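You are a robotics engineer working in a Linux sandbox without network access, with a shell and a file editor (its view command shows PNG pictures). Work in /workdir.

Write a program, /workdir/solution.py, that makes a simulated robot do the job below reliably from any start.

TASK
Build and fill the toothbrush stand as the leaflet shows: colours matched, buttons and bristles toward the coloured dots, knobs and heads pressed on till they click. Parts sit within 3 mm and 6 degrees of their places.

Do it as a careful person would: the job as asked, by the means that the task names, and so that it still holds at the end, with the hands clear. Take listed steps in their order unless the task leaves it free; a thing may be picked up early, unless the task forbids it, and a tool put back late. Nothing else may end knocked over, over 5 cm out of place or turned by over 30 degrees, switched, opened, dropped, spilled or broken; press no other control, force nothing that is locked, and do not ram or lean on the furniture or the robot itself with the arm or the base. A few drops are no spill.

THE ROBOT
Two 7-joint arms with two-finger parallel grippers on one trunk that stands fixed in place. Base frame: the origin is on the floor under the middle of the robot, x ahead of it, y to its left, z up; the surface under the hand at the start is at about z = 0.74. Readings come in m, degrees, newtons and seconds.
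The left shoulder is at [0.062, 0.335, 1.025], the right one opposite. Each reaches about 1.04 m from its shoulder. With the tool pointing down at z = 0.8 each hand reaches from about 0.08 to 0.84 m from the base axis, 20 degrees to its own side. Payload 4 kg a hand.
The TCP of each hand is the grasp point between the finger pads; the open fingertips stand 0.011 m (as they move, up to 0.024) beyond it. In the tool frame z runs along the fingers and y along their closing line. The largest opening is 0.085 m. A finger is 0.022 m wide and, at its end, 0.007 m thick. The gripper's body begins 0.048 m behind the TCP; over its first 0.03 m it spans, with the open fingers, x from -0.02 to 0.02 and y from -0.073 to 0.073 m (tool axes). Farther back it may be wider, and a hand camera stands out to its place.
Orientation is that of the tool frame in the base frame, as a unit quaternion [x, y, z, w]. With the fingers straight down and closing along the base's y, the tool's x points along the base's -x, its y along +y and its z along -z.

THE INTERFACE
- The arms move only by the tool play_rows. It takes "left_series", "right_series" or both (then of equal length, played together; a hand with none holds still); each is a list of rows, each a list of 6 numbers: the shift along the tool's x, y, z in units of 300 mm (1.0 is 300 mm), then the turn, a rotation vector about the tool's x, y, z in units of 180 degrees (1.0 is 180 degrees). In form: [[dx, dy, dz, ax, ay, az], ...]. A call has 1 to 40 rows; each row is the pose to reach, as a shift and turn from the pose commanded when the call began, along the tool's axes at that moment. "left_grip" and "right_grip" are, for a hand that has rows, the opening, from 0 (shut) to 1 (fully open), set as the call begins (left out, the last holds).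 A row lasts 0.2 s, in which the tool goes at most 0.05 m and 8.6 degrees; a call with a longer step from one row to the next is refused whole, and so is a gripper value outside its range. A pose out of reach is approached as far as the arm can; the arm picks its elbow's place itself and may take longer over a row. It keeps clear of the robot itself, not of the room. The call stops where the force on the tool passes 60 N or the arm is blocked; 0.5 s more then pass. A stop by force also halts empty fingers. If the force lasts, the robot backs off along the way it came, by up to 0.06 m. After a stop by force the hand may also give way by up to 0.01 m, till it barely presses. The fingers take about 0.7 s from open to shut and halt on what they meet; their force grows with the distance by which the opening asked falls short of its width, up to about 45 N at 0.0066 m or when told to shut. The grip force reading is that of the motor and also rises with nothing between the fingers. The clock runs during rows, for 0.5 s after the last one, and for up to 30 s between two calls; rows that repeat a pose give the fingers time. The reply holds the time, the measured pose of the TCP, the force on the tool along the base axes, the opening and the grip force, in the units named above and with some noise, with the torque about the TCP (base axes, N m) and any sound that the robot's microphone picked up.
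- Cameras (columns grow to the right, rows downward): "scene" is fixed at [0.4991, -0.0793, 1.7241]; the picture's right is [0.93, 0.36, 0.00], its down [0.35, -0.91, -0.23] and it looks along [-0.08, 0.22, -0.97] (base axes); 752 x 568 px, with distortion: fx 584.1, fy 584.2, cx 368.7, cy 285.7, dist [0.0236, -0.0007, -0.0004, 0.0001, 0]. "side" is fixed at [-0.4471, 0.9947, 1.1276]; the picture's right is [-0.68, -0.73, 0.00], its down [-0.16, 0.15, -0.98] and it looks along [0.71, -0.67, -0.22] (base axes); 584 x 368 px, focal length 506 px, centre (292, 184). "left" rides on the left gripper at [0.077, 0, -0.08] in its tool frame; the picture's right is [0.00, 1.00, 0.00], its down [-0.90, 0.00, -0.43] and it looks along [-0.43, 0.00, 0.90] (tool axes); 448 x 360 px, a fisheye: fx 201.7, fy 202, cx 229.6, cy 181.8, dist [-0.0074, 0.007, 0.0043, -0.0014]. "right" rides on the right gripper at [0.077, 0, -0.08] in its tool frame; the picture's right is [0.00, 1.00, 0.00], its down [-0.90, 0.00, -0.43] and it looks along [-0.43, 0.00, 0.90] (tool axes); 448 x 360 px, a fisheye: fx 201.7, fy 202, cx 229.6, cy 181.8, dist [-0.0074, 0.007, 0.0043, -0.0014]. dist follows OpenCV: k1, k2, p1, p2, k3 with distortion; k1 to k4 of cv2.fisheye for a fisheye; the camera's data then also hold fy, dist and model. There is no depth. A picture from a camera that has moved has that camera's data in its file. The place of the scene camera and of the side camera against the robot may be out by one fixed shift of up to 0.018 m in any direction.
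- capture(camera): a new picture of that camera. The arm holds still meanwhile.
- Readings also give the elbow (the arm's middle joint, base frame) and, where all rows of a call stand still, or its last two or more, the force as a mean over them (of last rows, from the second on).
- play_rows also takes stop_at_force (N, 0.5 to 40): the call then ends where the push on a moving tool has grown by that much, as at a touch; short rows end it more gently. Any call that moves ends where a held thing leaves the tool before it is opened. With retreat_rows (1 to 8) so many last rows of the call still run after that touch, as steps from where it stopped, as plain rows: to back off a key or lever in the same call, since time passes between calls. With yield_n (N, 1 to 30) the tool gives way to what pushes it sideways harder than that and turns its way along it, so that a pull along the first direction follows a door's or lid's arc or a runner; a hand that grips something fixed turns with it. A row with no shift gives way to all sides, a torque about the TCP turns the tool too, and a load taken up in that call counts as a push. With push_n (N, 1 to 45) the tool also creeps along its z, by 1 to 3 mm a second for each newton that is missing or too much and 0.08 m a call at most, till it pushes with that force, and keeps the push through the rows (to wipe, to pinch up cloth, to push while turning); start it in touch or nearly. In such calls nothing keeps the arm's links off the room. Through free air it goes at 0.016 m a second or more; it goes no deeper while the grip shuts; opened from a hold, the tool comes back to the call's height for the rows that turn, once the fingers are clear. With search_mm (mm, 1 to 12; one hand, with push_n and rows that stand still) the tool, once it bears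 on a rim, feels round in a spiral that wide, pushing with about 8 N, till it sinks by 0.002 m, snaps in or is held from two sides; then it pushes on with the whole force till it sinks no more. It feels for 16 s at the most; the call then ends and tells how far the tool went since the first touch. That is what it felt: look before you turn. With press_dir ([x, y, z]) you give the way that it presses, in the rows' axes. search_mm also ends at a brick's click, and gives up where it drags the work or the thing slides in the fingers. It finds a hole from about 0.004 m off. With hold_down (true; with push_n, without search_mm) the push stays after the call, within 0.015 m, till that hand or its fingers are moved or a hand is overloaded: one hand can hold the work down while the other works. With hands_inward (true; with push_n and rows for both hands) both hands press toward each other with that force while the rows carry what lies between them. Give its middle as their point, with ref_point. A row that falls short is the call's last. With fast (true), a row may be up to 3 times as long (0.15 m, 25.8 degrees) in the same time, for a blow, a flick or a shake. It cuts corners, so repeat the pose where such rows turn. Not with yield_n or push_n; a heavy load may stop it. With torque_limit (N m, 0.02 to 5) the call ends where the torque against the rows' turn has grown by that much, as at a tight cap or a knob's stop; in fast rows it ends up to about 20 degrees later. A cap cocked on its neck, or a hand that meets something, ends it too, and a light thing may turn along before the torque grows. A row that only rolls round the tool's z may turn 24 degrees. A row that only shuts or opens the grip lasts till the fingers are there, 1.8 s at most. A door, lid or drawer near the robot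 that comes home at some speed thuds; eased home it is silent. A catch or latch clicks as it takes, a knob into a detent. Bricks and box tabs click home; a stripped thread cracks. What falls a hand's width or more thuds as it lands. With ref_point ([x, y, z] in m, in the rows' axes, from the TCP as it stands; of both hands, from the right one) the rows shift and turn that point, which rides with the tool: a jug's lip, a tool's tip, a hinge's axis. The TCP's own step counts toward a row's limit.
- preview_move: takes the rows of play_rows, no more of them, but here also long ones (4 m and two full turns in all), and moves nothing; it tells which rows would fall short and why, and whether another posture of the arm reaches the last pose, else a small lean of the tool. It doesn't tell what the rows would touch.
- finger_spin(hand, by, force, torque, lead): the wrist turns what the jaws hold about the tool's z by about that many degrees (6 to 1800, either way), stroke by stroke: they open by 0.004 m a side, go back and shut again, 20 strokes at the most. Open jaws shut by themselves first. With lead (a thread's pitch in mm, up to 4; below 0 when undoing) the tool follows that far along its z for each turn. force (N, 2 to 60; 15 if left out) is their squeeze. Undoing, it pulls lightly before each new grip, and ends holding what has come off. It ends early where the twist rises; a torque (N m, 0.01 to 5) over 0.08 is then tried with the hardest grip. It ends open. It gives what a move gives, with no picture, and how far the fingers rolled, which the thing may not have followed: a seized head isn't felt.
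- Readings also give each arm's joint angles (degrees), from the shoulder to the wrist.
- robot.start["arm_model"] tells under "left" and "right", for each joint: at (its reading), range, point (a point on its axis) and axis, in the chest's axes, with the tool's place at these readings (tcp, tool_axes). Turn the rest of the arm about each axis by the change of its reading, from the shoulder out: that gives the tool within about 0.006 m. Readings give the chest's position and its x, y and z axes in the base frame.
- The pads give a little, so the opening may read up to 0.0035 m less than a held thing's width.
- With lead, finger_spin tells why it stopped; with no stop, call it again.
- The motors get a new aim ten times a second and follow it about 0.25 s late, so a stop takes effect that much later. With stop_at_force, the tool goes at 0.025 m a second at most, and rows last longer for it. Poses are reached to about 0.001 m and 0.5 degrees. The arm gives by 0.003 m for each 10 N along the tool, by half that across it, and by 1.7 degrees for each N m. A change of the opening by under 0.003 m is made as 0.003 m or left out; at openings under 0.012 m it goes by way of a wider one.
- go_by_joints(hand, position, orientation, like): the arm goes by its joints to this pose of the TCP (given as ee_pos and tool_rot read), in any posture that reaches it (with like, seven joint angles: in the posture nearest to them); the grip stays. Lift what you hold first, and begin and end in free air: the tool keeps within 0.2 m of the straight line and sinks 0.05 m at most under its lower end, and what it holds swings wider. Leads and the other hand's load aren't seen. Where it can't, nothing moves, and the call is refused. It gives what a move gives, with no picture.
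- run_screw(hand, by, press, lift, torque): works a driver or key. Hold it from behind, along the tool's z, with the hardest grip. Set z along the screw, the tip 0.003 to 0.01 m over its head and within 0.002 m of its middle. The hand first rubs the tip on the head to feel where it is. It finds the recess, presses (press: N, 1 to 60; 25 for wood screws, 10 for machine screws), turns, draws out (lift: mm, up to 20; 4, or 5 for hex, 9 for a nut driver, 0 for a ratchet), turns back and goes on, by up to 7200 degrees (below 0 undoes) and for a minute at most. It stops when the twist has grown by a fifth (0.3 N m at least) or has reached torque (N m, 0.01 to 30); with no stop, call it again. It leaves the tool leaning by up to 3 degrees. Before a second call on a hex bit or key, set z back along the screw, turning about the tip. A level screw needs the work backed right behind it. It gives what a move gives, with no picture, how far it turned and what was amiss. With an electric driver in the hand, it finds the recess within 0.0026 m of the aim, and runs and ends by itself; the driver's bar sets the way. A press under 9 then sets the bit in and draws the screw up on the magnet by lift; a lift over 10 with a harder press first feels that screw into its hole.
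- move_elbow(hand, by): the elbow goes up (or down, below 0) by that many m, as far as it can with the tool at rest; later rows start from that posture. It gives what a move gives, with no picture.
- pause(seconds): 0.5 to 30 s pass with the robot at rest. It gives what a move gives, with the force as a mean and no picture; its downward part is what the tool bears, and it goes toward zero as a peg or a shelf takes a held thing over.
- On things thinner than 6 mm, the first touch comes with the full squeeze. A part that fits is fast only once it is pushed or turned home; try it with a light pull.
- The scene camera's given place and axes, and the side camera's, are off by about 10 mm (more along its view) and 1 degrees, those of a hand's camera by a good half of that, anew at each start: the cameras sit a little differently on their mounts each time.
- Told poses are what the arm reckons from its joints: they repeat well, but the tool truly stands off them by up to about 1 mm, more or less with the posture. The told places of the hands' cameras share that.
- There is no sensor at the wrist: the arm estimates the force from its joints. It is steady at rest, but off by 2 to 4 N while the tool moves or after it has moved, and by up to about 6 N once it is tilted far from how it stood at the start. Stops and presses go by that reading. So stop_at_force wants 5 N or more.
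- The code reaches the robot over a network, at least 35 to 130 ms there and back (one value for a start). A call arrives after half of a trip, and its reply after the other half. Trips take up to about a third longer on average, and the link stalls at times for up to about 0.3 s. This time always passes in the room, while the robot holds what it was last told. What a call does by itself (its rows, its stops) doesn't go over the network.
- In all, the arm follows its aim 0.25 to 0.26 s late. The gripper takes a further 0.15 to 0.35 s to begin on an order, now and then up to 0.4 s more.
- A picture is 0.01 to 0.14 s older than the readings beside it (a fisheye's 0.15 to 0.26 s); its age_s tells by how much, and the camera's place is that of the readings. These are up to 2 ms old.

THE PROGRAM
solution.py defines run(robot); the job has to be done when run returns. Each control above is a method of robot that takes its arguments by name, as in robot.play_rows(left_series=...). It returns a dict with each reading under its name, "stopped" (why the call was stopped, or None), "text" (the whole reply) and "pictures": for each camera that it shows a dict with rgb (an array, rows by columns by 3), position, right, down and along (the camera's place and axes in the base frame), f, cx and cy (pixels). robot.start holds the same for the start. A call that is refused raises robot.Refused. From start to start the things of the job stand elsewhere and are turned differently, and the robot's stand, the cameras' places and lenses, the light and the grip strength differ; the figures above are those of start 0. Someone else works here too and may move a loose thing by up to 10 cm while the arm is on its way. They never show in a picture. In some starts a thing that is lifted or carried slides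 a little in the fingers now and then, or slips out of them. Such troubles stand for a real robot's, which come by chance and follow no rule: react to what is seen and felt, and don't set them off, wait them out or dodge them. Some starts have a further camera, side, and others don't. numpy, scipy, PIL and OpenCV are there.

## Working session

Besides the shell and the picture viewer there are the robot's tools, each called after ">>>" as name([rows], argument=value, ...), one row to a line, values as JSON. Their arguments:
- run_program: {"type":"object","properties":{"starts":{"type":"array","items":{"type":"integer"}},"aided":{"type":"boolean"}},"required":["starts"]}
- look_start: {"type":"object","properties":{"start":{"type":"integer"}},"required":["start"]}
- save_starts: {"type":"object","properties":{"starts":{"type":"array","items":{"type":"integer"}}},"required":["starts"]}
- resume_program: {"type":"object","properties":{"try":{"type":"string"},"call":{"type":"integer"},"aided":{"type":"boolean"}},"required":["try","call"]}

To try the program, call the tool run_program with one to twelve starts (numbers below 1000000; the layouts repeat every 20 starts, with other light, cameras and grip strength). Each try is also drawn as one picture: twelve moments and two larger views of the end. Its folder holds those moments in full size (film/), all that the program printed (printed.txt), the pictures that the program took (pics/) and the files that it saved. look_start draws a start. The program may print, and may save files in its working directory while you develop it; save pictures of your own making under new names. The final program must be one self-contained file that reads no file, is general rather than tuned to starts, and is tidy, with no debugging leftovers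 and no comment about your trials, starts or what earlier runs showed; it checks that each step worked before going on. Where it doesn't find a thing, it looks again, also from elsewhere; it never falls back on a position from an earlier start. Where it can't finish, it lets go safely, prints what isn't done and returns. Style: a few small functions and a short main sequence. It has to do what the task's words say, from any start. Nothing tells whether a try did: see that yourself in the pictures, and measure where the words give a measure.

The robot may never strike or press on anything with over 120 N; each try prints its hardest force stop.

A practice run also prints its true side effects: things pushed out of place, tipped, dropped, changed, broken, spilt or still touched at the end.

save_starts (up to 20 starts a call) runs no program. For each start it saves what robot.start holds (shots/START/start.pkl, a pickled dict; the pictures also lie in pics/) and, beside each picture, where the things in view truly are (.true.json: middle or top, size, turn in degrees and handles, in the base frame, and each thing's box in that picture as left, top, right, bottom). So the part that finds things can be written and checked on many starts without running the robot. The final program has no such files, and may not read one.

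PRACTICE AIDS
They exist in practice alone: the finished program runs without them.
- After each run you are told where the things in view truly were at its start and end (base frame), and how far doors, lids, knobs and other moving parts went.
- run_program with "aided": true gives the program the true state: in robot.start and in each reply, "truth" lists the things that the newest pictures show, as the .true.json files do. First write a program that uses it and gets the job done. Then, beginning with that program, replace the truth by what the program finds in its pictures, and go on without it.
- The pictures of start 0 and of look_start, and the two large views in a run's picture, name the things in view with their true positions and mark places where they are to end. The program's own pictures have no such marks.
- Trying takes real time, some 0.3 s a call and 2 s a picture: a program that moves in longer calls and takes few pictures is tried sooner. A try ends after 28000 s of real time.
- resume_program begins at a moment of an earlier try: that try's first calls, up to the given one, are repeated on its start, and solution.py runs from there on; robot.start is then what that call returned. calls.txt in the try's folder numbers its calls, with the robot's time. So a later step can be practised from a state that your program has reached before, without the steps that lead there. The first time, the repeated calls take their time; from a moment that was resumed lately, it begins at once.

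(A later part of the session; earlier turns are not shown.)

>>> run_program(starts=[152,153,154,155,156,157,158,159,160,161])

```text
start 152: the program ran to its end; ended at 953 s after 605 calls; force stops 0; side effects: none; picture: runs/048_start152/film.png
truly, at the start (base frame, m): square post middle [0.455, -0.209, 0.796], turned -90.0 degrees; square post middle [0.455, -0.271, 0.796], turned -90.0 degrees; brush rail middle [0.284, -0.04, 0.745], turned 95.0 degrees; blue drip cup middle [0.632, 0.13, 0.751], turned -101.0 degrees; blue toothbrush handle middle [0.55, 0.263, 0.824], turned -78.0 degrees; green drip cup middle [0.77, 0.36, 0.751], turned -162.0 degrees; green toothbrush handle middle [0.55, 0.379, 0.824], turned -115.0 degrees; red drip cup middle [0.344, 0.217, 0.751], turned 16.0 degrees; red toothbrush handle middle [0.55, 0.205, 0.824], turned -60.0 degrees; purple drip cup middle [0.604, 0.046, 0.751], turned 26.0 degrees; purple toothbrush handle middle [0.55, 0.321, 0.824], turned -98.0 degrees; rinsing beaker middle [0.467, 0.338, 0.776], turned 48.0 degrees; mint toothpaste middle [0.609, -0.209, 0.795], turned 93.0 degrees; sand timer middle [0.376, -0.184, 0.78], turned -2.0 degrees; post knob middle [0.415, -0.412, 0.75], turned 26.0 degrees; post knob middle [0.351, -0.258, 0.75], turned -16.0 degrees
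truly, at the end (base frame, m): square post middle [0.503, 0.128, 0.8], turned 179.0 degrees; square post middle [0.502, -0.128, 0.8], turned 180.0 degrees; brush rail middle [0.502, 0.0, 0.835], turned 90.0 degrees; blue drip cup middle [0.502, 0.078, 0.759], turned -101.0 degrees; blue toothbrush handle middle [0.503, 0.079, 0.831], turned -89.0 degrees; green drip cup middle [0.503, 0.026, 0.759], turned 123.0 degrees; green toothbrush handle middle [0.504, 0.026, 0.831], turned -90.0 degrees; red drip cup middle [0.502, -0.026, 0.759], turned 16.0 degrees; red toothbrush handle middle [0.503, -0.027, 0.831], turned -92.0 degrees; purple drip cup middle [0.502, -0.079, 0.759], turned 26.0 degrees; purple toothbrush handle middle [0.502, -0.08, 0.831], turned -90.0 degrees; rinsing beaker middle [0.436, 0.085, 0.784], turned 138.0 degrees; mint toothpaste middle [0.436, 0.0, 0.803], turned -89.0 degrees; sand timer middle [0.435, -0.08, 0.788], turned -1.0 degrees; post knob middle [0.502, -0.128, 0.851], turned 29.0 degrees; post knob middle [0.503, 0.128, 0.851], turned -135.0 degrees

start 153: the program ran to its end; ended at 968 s after 618 calls; force stops 0; side effects: none; picture: runs/048_start153/film.png
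truly, at the start (base frame, m): square post middle [0.405, -0.159, 0.796], turned -90.0 degrees; square post middle [0.405, -0.221, 0.796], turned -90.0 degrees; brush rail middle [0.243, 0.007, 0.745], turned -85.0 degrees; blue drip cup middle [0.653, 0.236, 0.751], turned -101.0 degrees; blue toothbrush handle middle [0.5, 0.313, 0.824], turned -78.0 degrees; green drip cup middle [0.38, 0.318, 0.751], turned 120.0 degrees; green toothbrush handle middle [0.5, 0.429, 0.824], turned -115.0 degrees; red drip cup middle [0.374, 0.417, 0.751], turned -133.0 degrees; red toothbrush handle middle [0.5, 0.255, 0.824], turned -60.0 degrees; purple drip cup middle [0.248, 0.426, 0.751], turned -45.0 degrees; purple toothbrush handle middle [0.5, 0.371, 0.824], turned -98.0 degrees; rinsing beaker middle [0.561, 0.533, 0.776], turned 51.0 degrees; mint toothpaste middle [0.462, -0.343, 0.795], turned -3.0 degrees; sand timer middle [0.485, -0.398, 0.78], turned -173.0 degrees; post knob middle [0.57, -0.274, 0.75], turned -125.0 degrees; post knob middle [0.539, 0.088, 0.75], turned 10.0 degrees
truly, at the end (base frame, m): square post middle [0.453, 0.178, 0.8], turned 180.0 degrees; square post middle [0.453, -0.078, 0.8], turned -180.0 degrees; brush rail middle [0.453, 0.049, 0.835], turned -90.0 degrees; blue drip cup middle [0.453, 0.127, 0.759], turned -116.0 degrees; blue toothbrush handle middle [0.453, 0.128, 0.831], turned -90.0 degrees; green drip cup middle [0.453, 0.075, 0.759], turned 74.0 degrees; green toothbrush handle middle [0.453, 0.075, 0.831], turned -89.0 degrees; red drip cup middle [0.453, 0.024, 0.759], turned -133.0 degrees; red toothbrush handle middle [0.453, 0.024, 0.831], turned -90.0 degrees; purple drip cup middle [0.453, -0.029, 0.759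], turned -106.0 degrees; purple toothbrush handle middle [0.453, -0.029, 0.831], turned -90.0 degrees; rinsing beaker middle [0.386, 0.134, 0.784], turned 51.0 degrees; mint toothpaste middle [0.386, 0.05, 0.803], turned -88.0 degrees; sand timer middle [0.386, -0.031, 0.788], turned 98.0 degrees; post knob middle [0.453, -0.078, 0.851], turned -122.0 degrees; post knob middle [0.453, 0.178, 0.851], turned 11.0 degrees

start 154: the program ran to its end; ended at 965 s after 609 calls; force stops 0; side effects: none; picture: runs/048_start154/film.png
truly, at the start (base frame, m): square post middle [0.455, -0.209, 0.796], turned -90.0 degrees; square post middle [0.455, -0.271, 0.796], turned -90.0 degrees; brush rail middle [0.292, 0.039, 0.745], turned 99.0 degrees; blue drip cup middle [0.393, 0.245, 0.751], turned 25.0 degrees; blue toothbrush handle middle [0.55, 0.263, 0.824], turned -78.0 degrees; green drip cup middle [0.734, 0.311, 0.751], turned 99.0 degrees; green toothbrush handle middle [0.55, 0.379, 0.824], turned -115.0 degrees; red drip cup middle [0.287, 0.305, 0.751], turned 24.0 degrees; red toothbrush handle middle [0.55, 0.205, 0.824], turned -60.0 degrees; purple drip cup middle [0.584, 0.075, 0.751], turned -116.0 degrees; purple toothbrush handle middle [0.55, 0.321, 0.824], turned -98.0 degrees; rinsing beaker middle [0.419, 0.387, 0.776], turned 99.0 degrees; mint toothpaste middle [0.639, -0.217, 0.795], turned -169.0 degrees; sand timer middle [0.286, -0.32, 0.78], turned -162.0 degrees; post knob middle [0.661, -0.35, 0.75], turned -104.0 degrees; post knob middle [0.473, -0.451, 0.75], turned -60.0 degrees
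truly, at the end (base frame, m): square post middle [0.503, 0.129, 0.8], turned 90.0 degrees; square post middle [0.505, -0.127, 0.8], turned -180.0 degrees; brush rail middle [0.504, 0.002, 0.835], turned 90.0 degrees; blue drip cup middle [0.504, 0.079, 0.759], turned -26.0 degrees; blue toothbrush handle middle [0.504, 0.079, 0.831], turned -90.0 degrees; green drip cup middle [0.504, 0.027, 0.759], turned 41.0 degrees; green toothbrush handle middle [0.505, 0.027, 0.831], turned -90.0 degrees; red drip cup middle [0.504, -0.024, 0.759], turned 24.0 degrees; red toothbrush handle middle [0.504, -0.024, 0.831], turned -90.0 degrees; purple drip cup middle [0.504, -0.077, 0.759], turned -162.0 degrees; purple toothbrush handle middle [0.505, -0.076, 0.831], turned -90.0 degrees; rinsing beaker middle [0.436, 0.085, 0.784], turned -157.0 degrees; mint toothpaste middle [0.437, 0.002, 0.803], turned -89.0 degrees; sand timer middle [0.438, -0.079, 0.788], turned -12.0 degrees; post knob middle [0.503, 0.129, 0.851], turned -105.0 degrees; post knob middle [0.505, -0.127, 0.851], turned -59.0 degrees
red cup: it is not between the fingers

start 155: the program ran to its end; ended at 1521 s after 865 calls; force stops 0; side effects: none; picture: runs/048_start155/film.png
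truly, at the start (base frame, m): square post middle [0.505, -0.259, 0.796], turned -90.0 degrees; square post middle [0.505, -0.321, 0.796], turned -90.0 degrees; brush rail middle [0.365, -0.103, 0.745], turned -87.0 degrees; blue drip cup middle [0.485, 0.407, 0.751], turned -115.0 degrees; blue toothbrush handle middle [0.6, 0.213, 0.824], turned -78.0 degrees; green drip cup middle [0.732, 0.202, 0.751], turned 134.0 degrees; green toothbrush handle middle [0.6, 0.329, 0.824], turned -115.0 degrees; red drip cup middle [0.511, 0.215, 0.751], turned -122.0 degrees; red toothbrush handle middle [0.6, 0.155, 0.824], turned -60.0 degrees; purple drip cup middle [0.461, 0.327, 0.751], turned -26.0 degrees; purple toothbrush handle middle [0.6, 0.271, 0.824], turned -98.0 degrees; rinsing beaker middle [0.366, 0.147, 0.776], turned -108.0 degrees; mint toothpaste middle [0.72, -0.43, 0.795], turned 124.0 degrees; sand timer middle [0.518, -0.393, 0.78], turned 61.0 degrees; post knob middle [0.459, -0.402, 0.75], turned 93.0 degrees; post knob middle [0.444, -0.245, 0.75], turned 173.0 degrees
truly, at the end (base frame, m): square post middle [0.554, 0.078, 0.8], turned -90.0 degrees; square post middle [0.554, -0.178, 0.8], turned 0.0 degrees; brush rail middle [0.554, -0.05, 0.835], turned -90.0 degrees; blue drip cup middle [0.554, 0.028, 0.759], turned -114.0 degrees; blue toothbrush handle middle [0.554, 0.03, 0.831], turned -91.0 degrees; green drip cup middle [0.554, -0.024, 0.759], turned 103.0 degrees; green toothbrush handle middle [0.554, -0.023, 0.831], turned -90.0 degrees; red drip cup middle [0.554, -0.076, 0.759], turned -122.0 degrees; red toothbrush handle middle [0.554, -0.075, 0.831], turned -90.0 degrees; purple drip cup middle [0.554, -0.128,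 0.759], turned 46.0 degrees; purple toothbrush handle middle [0.554, -0.127, 0.831], turned -89.0 degrees; rinsing beaker middle [0.487, 0.035, 0.784], turned -108.0 degrees; mint toothpaste middle [0.487, -0.051, 0.803], turned -91.0 degrees; sand timer middle [0.487, -0.13, 0.788], turned 2.0 degrees; post knob middle [0.554, -0.178, 0.851], turned 106.0 degrees; post knob middle [0.554, 0.078, 0.851], turned 97.0 degrees
purple cup: it slipped out of the fingers
post: it is not seen in its place
tube: it slipped out of the fingers
beaker: it is not seen in its place

start 156: the program ran to its end; ended at 1006 s after 622 calls; force stops 0; side effects: none; picture: runs/048_start156/film.png
truly, at the start (base frame, m): square post middle [0.405, -0.209, 0.796], turned -90.0 degrees; square post middle [0.405, -0.271, 0.796], turned -90.0 degrees; brush rail middle [0.25, 0.052, 0.745], turned -92.0 degrees; blue drip cup middle [0.371, 0.306, 0.751], turned -64.0 degrees; blue toothbrush handle middle [0.5, 0.263, 0.824], turned -78.0 degrees; green drip cup middle [0.617, 0.275, 0.751], turned -60.0 degrees; green toothbrush handle middle [0.5, 0.379, 0.824], turned -115.0 degrees; red drip cup middle [0.642, 0.374, 0.751], turned 171.0 degrees; red toothbrush handle middle [0.5, 0.205, 0.824], turned -60.0 degrees; purple drip cup middle [0.475, 0.459, 0.751], turned -154.0 degrees; purple toothbrush handle middle [0.5, 0.321, 0.824], turned -98.0 degrees; rinsing beaker middle [0.302, 0.396, 0.776], turned 41.0 degrees; mint toothpaste middle [0.348, -0.437, 0.795], turned -26.0 degrees; sand timer middle [0.571, -0.232, 0.78], turned -150.0 degrees; post knob middle [0.374, -0.321, 0.75], turned 114.0 degrees; post knob middle [0.598, -0.391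, 0.75], turned 122.0 degrees
truly, at the end (base frame, m): square post middle [0.453, 0.128, 0.8], turned -180.0 degrees; square post middle [0.454, -0.128, 0.8], turned -90.0 degrees; brush rail middle [0.454, 0.0, 0.835], turned -90.0 degrees; blue drip cup middle [0.453, 0.079, 0.759], turned -110.0 degrees; blue toothbrush handle middle [0.453, 0.079, 0.831], turned -89.0 degrees; green drip cup middle [0.454, 0.025, 0.759], turned -62.0 degrees; green toothbrush handle middle [0.453, 0.025, 0.831], turned -89.0 degrees; red drip cup middle [0.454, -0.026, 0.759], turned 171.0 degrees; red toothbrush handle middle [0.453, -0.025, 0.831], turned -90.0 degrees; purple drip cup middle [0.454, -0.078, 0.759], turned -154.0 degrees; purple toothbrush handle middle [0.454, -0.078, 0.831], turned -89.0 degrees; rinsing beaker middle [0.386, 0.084, 0.784], turned 176.0 degrees; mint toothpaste middle [0.386, -0.001, 0.803], turned -90.0 degrees; sand timer middle [0.387, -0.08, 0.788], turned -134.0 degrees; post knob middle [0.453, 0.128, 0.851], turned -156.0 degrees; post knob middle [0.454, -0.128, 0.851], turned 122.0 degrees

start 157: the program ran to its end; ended at 914 s after 584 calls; force stops 0; side effects: none; picture: runs/048_start157/film.png
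truly, at the start (base frame, m): square post middle [0.505, -0.259, 0.796], turned -90.0 degrees; square post middle [0.505, -0.321, 0.796], turned -90.0 degrees; brush rail middle [0.331, -0.064, 0.745], turned -88.0 degrees; blue drip cup middle [0.337, 0.191, 0.751], turned 120.0 degrees; blue toothbrush handle middle [0.6, 0.213, 0.824], turned -78.0 degrees; green drip cup middle [0.461, 0.365, 0.751], turned 92.0 degrees; green toothbrush handle middle [0.6, 0.329, 0.824], turned -115.0 degrees; red drip cup middle [0.483, 0.187, 0.751], turned 177.0 degrees; red toothbrush handle middle [0.6, 0.155, 0.824], turned -60.0 degrees; purple drip cup middle [0.629, 0.017, 0.751], turned 149.0 degrees; purple toothbrush handle middle [0.6, 0.271, 0.824], turned -98.0 degrees; rinsing beaker middle [0.689, 0.274, 0.776], turned -54.0 degrees; mint toothpaste middle [0.362, -0.252, 0.795], turned 105.0 degrees; sand timer middle [0.684, -0.098, 0.78], turned -109.0 degrees; post knob middle [0.623, -0.053, 0.75], turned 136.0 degrees; post knob middle [0.478, -0.452, 0.75], turned 85.0 degrees
truly, at the end (base frame, m): square post middle [0.553, 0.078, 0.8], turned 180.0 degrees; square post middle [0.554, -0.178, 0.8], turned -90.0 degrees; brush rail middle [0.554, -0.05, 0.835], turned -90.0 degrees; blue drip cup middle [0.554, 0.029, 0.759], turned 90.0 degrees; blue toothbrush handle middle [0.554, 0.029, 0.831], turned -90.0 degrees; green drip cup middle [0.554, -0.024, 0.759], turned 92.0 degrees; green toothbrush handle middle [0.554, -0.024, 0.831], turned -90.0 degrees; red drip cup middle [0.554, -0.075, 0.759], turned 177.0 degrees; red toothbrush handle middle [0.553, -0.075, 0.831], turned -90.0 degrees; purple drip cup middle [0.554, -0.127, 0.759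], turned 74.0 degrees; purple toothbrush handle middle [0.555, -0.127, 0.831], turned -90.0 degrees; rinsing beaker middle [0.486, 0.036, 0.784], turned -72.0 degrees; mint toothpaste middle [0.486, -0.05, 0.803], turned -89.0 degrees; sand timer middle [0.487, -0.13, 0.788], turned 177.0 degrees; post knob middle [0.553, 0.078, 0.851], turned 61.0 degrees; post knob middle [0.554, -0.178, 0.851], turned 86.0 degrees

start 158: the program ran to its end; ended at 1009 s after 620 calls; force stops 0; side effects: none; picture: runs/048_start158/film.png
truly, at the start (base frame, m): square post middle [0.405, -0.059, 0.796], turned -90.0 degrees; square post middle [0.405, -0.121, 0.796], turned -90.0 degrees; brush rail middle [0.246, 0.223, 0.745], turned -84.0 degrees; blue drip cup middle [0.248, 0.55, 0.751], turned 47.0 degrees; blue toothbrush handle middle [0.5, 0.413, 0.824], turned -78.0 degrees; green drip cup middle [0.393, 0.643, 0.751], turned 59.0 degrees; green toothbrush handle middle [0.5, 0.529, 0.824], turned -115.0 degrees; red drip cup middle [0.675, 0.48, 0.751], turned -172.0 degrees; red toothbrush handle middle [0.5, 0.355, 0.824], turned -60.0 degrees; purple drip cup middle [0.557, 0.419, 0.751], turned 144.0 degrees; purple toothbrush handle middle [0.5, 0.471, 0.824], turned -98.0 degrees; rinsing beaker middle [0.607, 0.603, 0.776], turned -58.0 degrees; mint toothpaste middle [0.58, -0.136, 0.795], turned 173.0 degrees; sand timer middle [0.399, -0.265, 0.78], turned 60.0 degrees; post knob middle [0.447, -0.128, 0.75], turned -106.0 degrees; post knob middle [0.301, -0.198, 0.75], turned -158.0 degrees
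truly, at the end (base frame, m): square post middle [0.453, 0.279, 0.8], turned -180.0 degrees; square post middle [0.454, 0.023, 0.8], turned -90.0 degrees; brush rail middle [0.454, 0.151, 0.835], turned -90.0 degrees; blue drip cup middle [0.454, 0.229, 0.759], turned 47.0 degrees; blue toothbrush handle middle [0.453, 0.23, 0.831], turned -91.0 degrees; green drip cup middle [0.453, 0.176, 0.759], turned 59.0 degrees; green toothbrush handle middle [0.453, 0.177, 0.831], turned -89.0 degrees; red drip cup middle [0.454, 0.125, 0.759], turned 128.0 degrees; red toothbrush handle middle [0.455, 0.125, 0.831], turned -91.0 degrees; purple drip cup middle [0.454, 0.072, 0.759], turned -169.0 degrees; purple toothbrush handle middle [0.454, 0.072, 0.831], turned -90.0 degrees; rinsing beaker middle [0.386, 0.235, 0.784], turned -58.0 degrees; mint toothpaste middle [0.387, 0.151, 0.803], turned -91.0 degrees; sand timer middle [0.386, 0.07, 0.788], turned 165.0 degrees; post knob middle [0.453, 0.279, 0.851], turned -91.0 degrees; post knob middle [0.454, 0.023, 0.851], turned -158.0 degrees

start 159: the program ran to its end; ended at 2181 s after 1141 calls; force stops 0; side effects: none; picture: runs/048_start159/film.png
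truly, at the start (base frame, m): square post middle [0.405, -0.059, 0.796], turned -90.0 degrees; square post middle [0.405, -0.121, 0.796], turned -90.0 degrees; brush rail middle [0.271, 0.109, 0.745], turned -82.0 degrees; blue drip cup middle [0.299, 0.619, 0.751], turned 140.0 degrees; blue toothbrush handle middle [0.5, 0.413, 0.824], turned -78.0 degrees; green drip cup middle [0.569, 0.35, 0.751], turned 2.0 degrees; green toothbrush handle middle [0.5, 0.529, 0.824], turned -115.0 degrees; red drip cup middle [0.562, 0.239, 0.751], turned 147.0 degrees; red toothbrush handle middle [0.5, 0.355, 0.824], turned -60.0 degrees; purple drip cup middle [0.283, 0.349, 0.751], turned 1.0 degrees; purple toothbrush handle middle [0.5, 0.471, 0.824], turned -98.0 degrees; rinsing beaker middle [0.539, 0.62, 0.776], turned 128.0 degrees; mint toothpaste middle [0.561, -0.01, 0.795], turned 165.0 degrees; sand timer middle [0.559, 0.052, 0.78], turned 40.0 degrees; post knob middle [0.568, -0.084, 0.75], turned -54.0 degrees; post knob middle [0.309, -0.177, 0.75], turned 169.0 degrees
truly, at the end (base frame, m): square post middle [0.454, 0.278, 0.8], turned 180.0 degrees; square post middle [0.454, 0.022, 0.8], turned 90.0 degrees; brush rail middle [0.454, 0.15, 0.835], turned -90.0 degrees; blue drip cup middle [0.454, 0.228, 0.759], turned 140.0 degrees; blue toothbrush handle middle [0.454, 0.228, 0.831], turned -93.0 degrees; green drip cup middle [0.453, 0.175, 0.759], turned -90.0 degrees; green toothbrush handle middle [0.454, 0.175, 0.831], turned -90.0 degrees; red drip cup middle [0.454, 0.124, 0.759], turned 148.0 degrees; red toothbrush handle middle [0.454, 0.125, 0.831], turned -89.0 degrees; purple drip cup middle [0.453, 0.072, 0.759], turned -72.0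 degrees; purple toothbrush handle middle [0.454, 0.072, 0.831], turned -90.0 degrees; rinsing beaker middle [0.387, 0.235, 0.784], turned 125.0 degrees; mint toothpaste middle [0.386, 0.15, 0.803], turned -91.0 degrees; sand timer middle [0.387, 0.07, 0.788], turned 144.0 degrees; post knob middle [0.454, 0.278, 0.851], turned -47.0 degrees; post knob middle [0.454, 0.022, 0.851], turned 169.0 degrees
knob: it slipped out of the fingers
knob: no hand can take it to its place
red handle: it slipped out of the fingers
red handle: something is in the fingers' way
red handle: something is in the fingers' way
red handle: something is in the fingers' way
red handle: something is in the fingers' way
red handle: something is in the fingers' way
red handle: something is in the fingers' way

start 160: the program ran to its end; ended at 1724 s after 1034 calls; force stops 0; side effects: none; picture: runs/048_start160/film.png
truly, at the start (base frame, m): square post middle [0.405, -0.059, 0.796], turned -90.0 degrees; square post middle [0.405, -0.121, 0.796], turned -90.0 degrees; brush rail middle [0.301, 0.118, 0.745], turned -85.0 degrees; blue drip cup middle [0.549, 0.169, 0.751], turned 57.0 degrees; blue toothbrush handle middle [0.5, 0.413, 0.824], turned -78.0 degrees; green drip cup middle [0.572, 0.322, 0.751], turned -92.0 degrees; green toothbrush handle middle [0.5, 0.529, 0.824], turned -115.0 degrees; red drip cup middle [0.274, 0.52, 0.751], turned -83.0 degrees; red toothbrush handle middle [0.5, 0.355, 0.824], turned -60.0 degrees; purple drip cup middle [0.355, 0.447, 0.751], turned 120.0 degrees; purple toothbrush handle middle [0.5, 0.471, 0.824], turned -98.0 degrees; rinsing beaker middle [0.29, 0.356, 0.776], turned 15.0 degrees; mint toothpaste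 middle [0.564, 0.04, 0.795], turned -20.0 degrees; sand timer middle [0.289, -0.158, 0.78], turned 139.0 degrees; post knob middle [0.567, -0.126, 0.75], turned -75.0 degrees; post knob middle [0.293, -0.093, 0.75], turned 110.0 degrees
truly, at the end (base frame, m): square post middle [0.454, 0.278, 0.8], turned -90.0 degrees; square post middle [0.454, 0.022, 0.8], turned 180.0 degrees; brush rail middle [0.454, 0.15, 0.835], turned -90.0 degrees; blue drip cup middle [0.453, 0.228, 0.759], turned 57.0 degrees; blue toothbrush handle middle [0.453, 0.227, 0.831], turned -89.0 degrees; green drip cup middle [0.454, 0.176, 0.759], turned -137.0 degrees; green toothbrush handle middle [0.454, 0.176, 0.831], turned -89.0 degrees; red drip cup middle [0.454, 0.124, 0.759], turned -83.0 degrees; red toothbrush handle middle [0.455, 0.124, 0.831], turned -89.0 degrees; purple drip cup middle [0.454, 0.072, 0.759], turned 149.0 degrees; purple toothbrush handle middle [0.455, 0.072, 0.831], turned -90.0 degrees; rinsing beaker middle [0.387, 0.235, 0.784], turned 180.0 degrees; mint toothpaste middle [0.387, 0.151, 0.803], turned -92.0 degrees; sand timer middle [0.386, 0.07, 0.788], turned 139.0 degrees; post knob middle [0.454, 0.022, 0.851], turned -92.0 degrees; post knob middle [0.454, 0.278, 0.851], turned 50.0 degrees
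knob: it slipped out of the fingers
knob: it slipped out of the fingers
knob: the right hand did not arrive: stopped in row 8 (right hand): the arm was blocked (upper arm on something outside); the commanded pose is now the measured one
knob: no hand can take it to its place
red handle: it slipped out of the fingers

start 161: the program ran to its end; ended at 1025 s after 619 calls; force stops 0; side effects: none; picture: runs/048_start161/film.png
truly, at the start (base frame, m): square post middle [0.455, -0.259, 0.796], turned -90.0 degrees; square post middle [0.455, -0.321, 0.796], turned -90.0 degrees; brush rail middle [0.317, -0.118, 0.745], turned -78.0 degrees; blue drip cup middle [0.427, 0.289, 0.751], turned -17.0 degrees; blue toothbrush handle middle [0.55, 0.213, 0.824], turned -78.0 degrees; green drip cup middle [0.332, 0.108, 0.751], turned -94.0 degrees; green toothbrush handle middle [0.55, 0.329, 0.824], turned -115.0 degrees; red drip cup middle [0.709, 0.215, 0.751], turned -106.0 degrees; red toothbrush handle middle [0.55, 0.155, 0.824], turned -60.0 degrees; purple drip cup middle [0.28, 0.263, 0.751], turned 3.0 degrees; purple toothbrush handle middle [0.55, 0.271, 0.824], turned -98.0 degrees; rinsing beaker middle [0.645, 0.026, 0.776], turned 64.0 degrees; mint toothpaste middle [0.433, -0.381, 0.795], turned -49.0 degrees; sand timer middle [0.64, -0.15, 0.78], turned -82.0 degrees; post knob middle [0.525, -0.45, 0.75], turned -173.0 degrees; post knob middle [0.283, -0.317, 0.75], turned 129.0 degrees
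truly, at the end (base frame, m): square post middle [0.504, 0.078, 0.8], turned 90.0 degrees; square post middle [0.504, -0.178, 0.8], turned -90.0 degrees; brush rail middle [0.504, -0.05, 0.835], turned -90.0 degrees; blue drip cup middle [0.504, 0.028, 0.759], turned -18.0 degrees; blue toothbrush handle middle [0.504, 0.028, 0.831], turned -91.0 degrees; green drip cup middle [0.504, -0.024, 0.759], turned -94.0 degrees; green toothbrush handle middle [0.503, -0.025, 0.831], turned -90.0 degrees; red drip cup middle [0.504, -0.076, 0.759], turned -106.0 degrees; red toothbrush handle middle [0.503, -0.076, 0.831], turned -90.0 degrees; purple drip cup middle [0.504, -0.128, 0.759], turned 108.0 degrees; purple toothbrush handle middle [0.504, -0.128, 0.831], turned -90.0 degrees; rinsing beaker middle [0.437, 0.035, 0.784], turned -11.0 degrees; mint toothpaste middle [0.438, -0.05, 0.803], turned -90.0 degrees; sand timer middle [0.437, -0.129, 0.788], turned -126.0 degrees; post knob middle [0.504, -0.178, 0.851], turned -172.0 degrees; post knob middle [0.504, 0.078, 0.851], turned 84.0 degrees
```

```bash
cd /workdir && cmp main.py solution.py && ls runs/048_start160 runs/048_start160/film | head -40 && python - <<'E'
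from PIL import Image
im=Image.open('runs/048_start160/film.png'); print(im.size)
E
grep -n -i "block" runs/048_start1*/calls.txt | head -20; cat mo.py
```

```text
runs/048_start160:
calls.txt
film
film.png
pics
printed.txt
solution.py

runs/048_start160/film:
00_0s.png
01_57s.png
02_92s.png
03_192s.png
04_269s.png
05_417s.png
06_578s.png
07_840s.png
08_984s.png
09_1215s.png
10_1421s.png
11_1724s.png
(1280, 1000)
import sys,glob,os,cv2,numpy as np
run,out,cols=sys.argv[1],sys.argv[2],int(sys.argv[3]); ims=[]
fs=sorted(glob.glob(f'runs/{run}/pics/*_left.png')+glob.glob(f'runs/{run}/pics/*_right.png'),key=lambda f:int(os.path.basename(f).split('_')[0]))
lo,hi=map(int,sys.argv[4:6]); st=int(sys.argv[6]) if len(sys.argv)>6 else 1
for f in [f for f in fs if lo<=int(os.path.basename(f).split('_')[0])<=hi][::st]:
    im=cv2.imread(f); cv2.putText(im,os.path.basename(f)[:-4],(5,20),0,.7,(0,255,255),2); ims.append(im)
while len(ims)%cols: ims.append(0*ims[0])
cv2.imwrite(f'v/{out}.png',np.vstack([np.hstack(ims[k:k+cols]) for k in range(0,len(ims),cols)])); print(len(ims))
```

View /workdir/runs/048_start160/film.png

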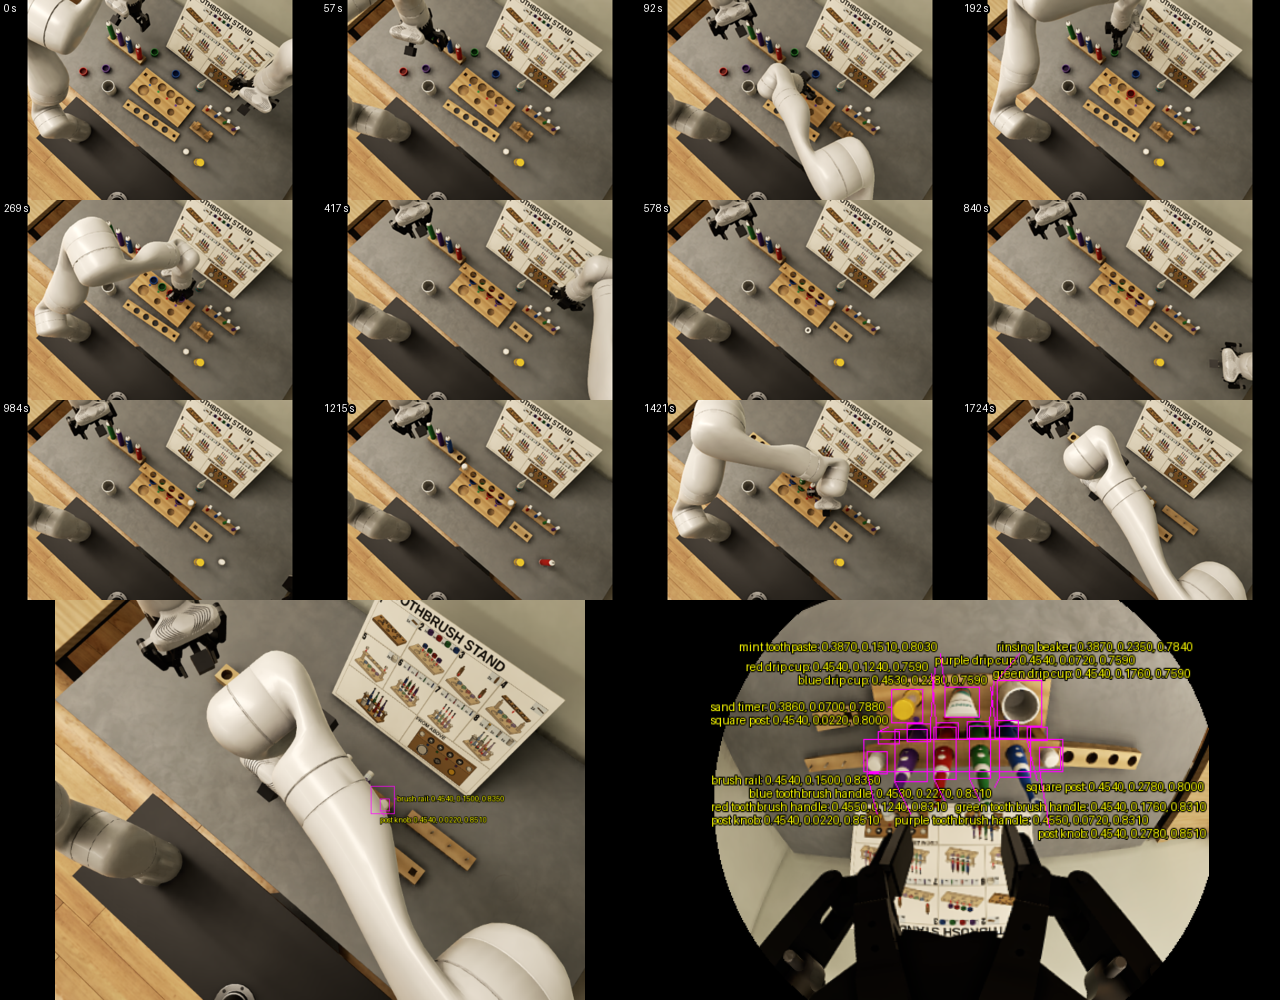

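```bash
cd /workdir && cat runs/048_start160/printed.txt; head -5 runs/048_start160/calls.txt; awk '{print}' runs/048_start160/calls.txt | sed -n '300,520p' | cut -c1-220 | awk 'NR%1==0' | head -230
```

```text
knob: it slipped out of the fingers
knob: it slipped out of the fingers
knob: the right hand did not arrive: stopped in row 8 (right hand): the arm was blocked (upper arm on something outside); the commanded pose is now the measured one
knob: no hand can take it to its place
red handle: it slipped out of the fingers
1 1.0 s play_rows
2 15.9 s go_by_joints
3 16.7 s play_rows
4 19.1 s go_by_joints
5 19.9 s play_rows
300 495.5 s play_rows
301 498.2 s play_rows
302 499.3 s pause
303 499.3 s capture
304 500.3 s play_rows
305 502.8 s play_rows
306 503.7 s play_rows
307 504.4 s play_rows
308 505.2 s play_rows
309 506.4 s play_rows
310 507.7 s play_rows
311 508.5 s play_rows
312 509.2 s play_rows
313 510.6 s play_rows
314 513.0 s play_rows
315 513.9 s play_rows
316 514.7 s play_rows
317 515.4 s play_rows
318 516.2 s play_rows
319 517.5 s play_rows
320 518.8 s play_rows
321 520.0 s play_rows
322 521.0 s pause
323 521.1 s capture
324 525.2 s play_rows
325 525.9 s play_rows
326 527.0 s pause
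327 527.0 s capture
328 528.9 s play_rows
329 529.6 s play_rows
330 530.8 s play_rows
331 534.0 s play_rows
332 537.1 s play_rows
333 538.2 s pause
334 538.2 s capture
335 539.6 s play_rows
336 541.9 s play_rows
337 543.2 s play_rows
338 544.8 s play_rows
339 548.8 s play_rows
340 552.7 s play_rows
341 553.8 s pause
342 553.8 s capture
343 558.4 s play_rows
344 559.5 s pause
345 559.5 s capture
346 564.1 s play_rows
347 565.2 s pause
348 565.2 s capture
349 567.5 s play_rows
350 578.5 s go_by_joints
351 579.2 s play_rows
352 580.0 s play_rows
353 583.0 s play_rows
354 585.7 s play_rows
355 587.0 s pause
356 587.0 s capture
357 591.2 s play_rows
358 592.3 s pause
359 592.3 s capture
360 596.5 s play_rows
361 597.6 s pause
362 597.6 s capture
363 601.2 s play_rows
364 604.9 s go_by_joints
365 605.6 s play_rows
366 606.4 s play_rows
367 607.5 s go_by_joints
368 609.6 s play_rows
369 610.8 s go_by_joints
370 614.2 s play_rows
371 621.5 s play_rows
372 623.3 s play_rows
373 624.4 s pause
374 624.5 s capture
375 626.0 s play_rows
376 626.7 s play_rows
377 627.9 s play_rows
378 631.2 s play_rows
379 634.4 s play_rows
380 636.3 s play_rows
381 639.2 s play_rows
382 642.2 s play_rows
383 643.2 s pause
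384 643.3 s capture
385 644.2 s play_rows
386 647.0 s play_rows
387 648.2 s play_rows
388 650.3 s play_rows
389 652.2 s play_rows
390 656.0 s play_rows
391 659.7 s play_rows
392 660.8 s pause
393 660.9 s capture
394 665.4 s play_rows
395 666.5 s pause
396 666.6 s capture
397 671.1 s play_rows
398 672.2 s pause
399 672.3 s capture
400 674.0 s play_rows
401 674.8 s play_rows
402 677.0 s play_rows
403 678.0 s pause
404 678.1 s capture
405 682.3 s play_rows
406 683.4 s pause
407 683.4 s capture
408 687.6 s play_rows
409 688.6 s pause
410 688.7 s capture
411 697.3 s play_rows
412 698.7 s play_rows
413 699.8 s pause
414 699.8 s capture
415 701.2 s play_rows
416 701.9 s play_rows
417 703.2 s play_rows
418 706.4 s play_rows
419 709.5 s play_rows
420 711.4 s play_rows
421 714.0 s play_rows
422 715.0 s pause
423 715.1 s capture
424 716.1 s play_rows
425 718.8 s play_rows
426 720.0 s play_rows
427 722.2 s play_rows
428 724.0 s play_rows
429 726.2 s play_rows
430 727.4 s pause
431 727.5 s capture
432 732.1 s play_rows
433 733.1 s pause
434 733.3 s capture
435 737.9 s play_rows
436 739.0 s pause
437 739.0 s capture
438 740.9 s play_rows
439 741.7 s play_rows
440 743.8 s play_rows
441 744.9 s pause
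442 745.0 s capture
443 749.2 s play_rows
444 750.3 s pause
445 750.4 s capture
446 754.5 s play_rows
447 755.6 s pause
448 755.7 s capture
449 761.7 s play_rows
450 763.1 s play_rows
451 764.1 s pause
452 764.2 s capture
453 765.6 s play_rows
454 766.4 s play_rows
455 767.6 s play_rows
456 770.7 s play_rows
457 773.9 s play_rows
458 775.4 s play_rows
459 778.4 s play_rows
460 780.9 s play_rows
461 784.5 s play_rows
462 785.6 s pause
463 785.6 s capture
464 786.5 s play_rows
465 789.3 s play_rows
466 790.5 s play_rows
467 791.6 s play_rows
468 793.8 s play_rows
469 797.0 s go_by_joints
470 801.8 s play_rows
471 803.0 s play_rows
472 804.0 s pause
473 804.1 s capture
474 805.9 s play_rows
475 807.9 s play_rows
476 810.7 s play_rows
477 811.7 s pause
478 811.8 s capture
479 816.4 s play_rows
480 817.5 s pause
481 817.5 s capture
482 822.1 s play_rows
483 823.2 s pause
484 823.2 s capture
485 825.0 s play_rows
486 825.8 s play_rows
487 828.0 s play_rows
488 829.0 s pause
489 829.1 s capture
490 833.3 s play_rows
491 834.4 s pause
492 834.4 s capture
493 838.6 s play_rows
494 839.6 s pause
495 839.7 s capture
496 842.2 s play_rows
497 843.3 s play_rows
498 844.9 s go_by_joints
499 855.1 s play_rows
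500 858.2 s play_rows
501 859.9 s play_rows
502 860.9 s pause
503 861.0 s capture
504 862.4 s play_rows
505 863.1 s play_rows
506 864.3 s play_rows
507 867.5 s play_rows
508 870.6 s play_rows
509 872.5 s play_rows
510 876.1 s play_rows
511 877.1 s pause
512 877.2 s capture
513 878.3 s play_rows
514 881.0 s play_rows
515 882.1 s play_rows
516 884.3 s play_rows
517 885.7 s play_rows
518 889.2 s play_rows
519 892.8 s play_rows
520 893.9 s pause
```

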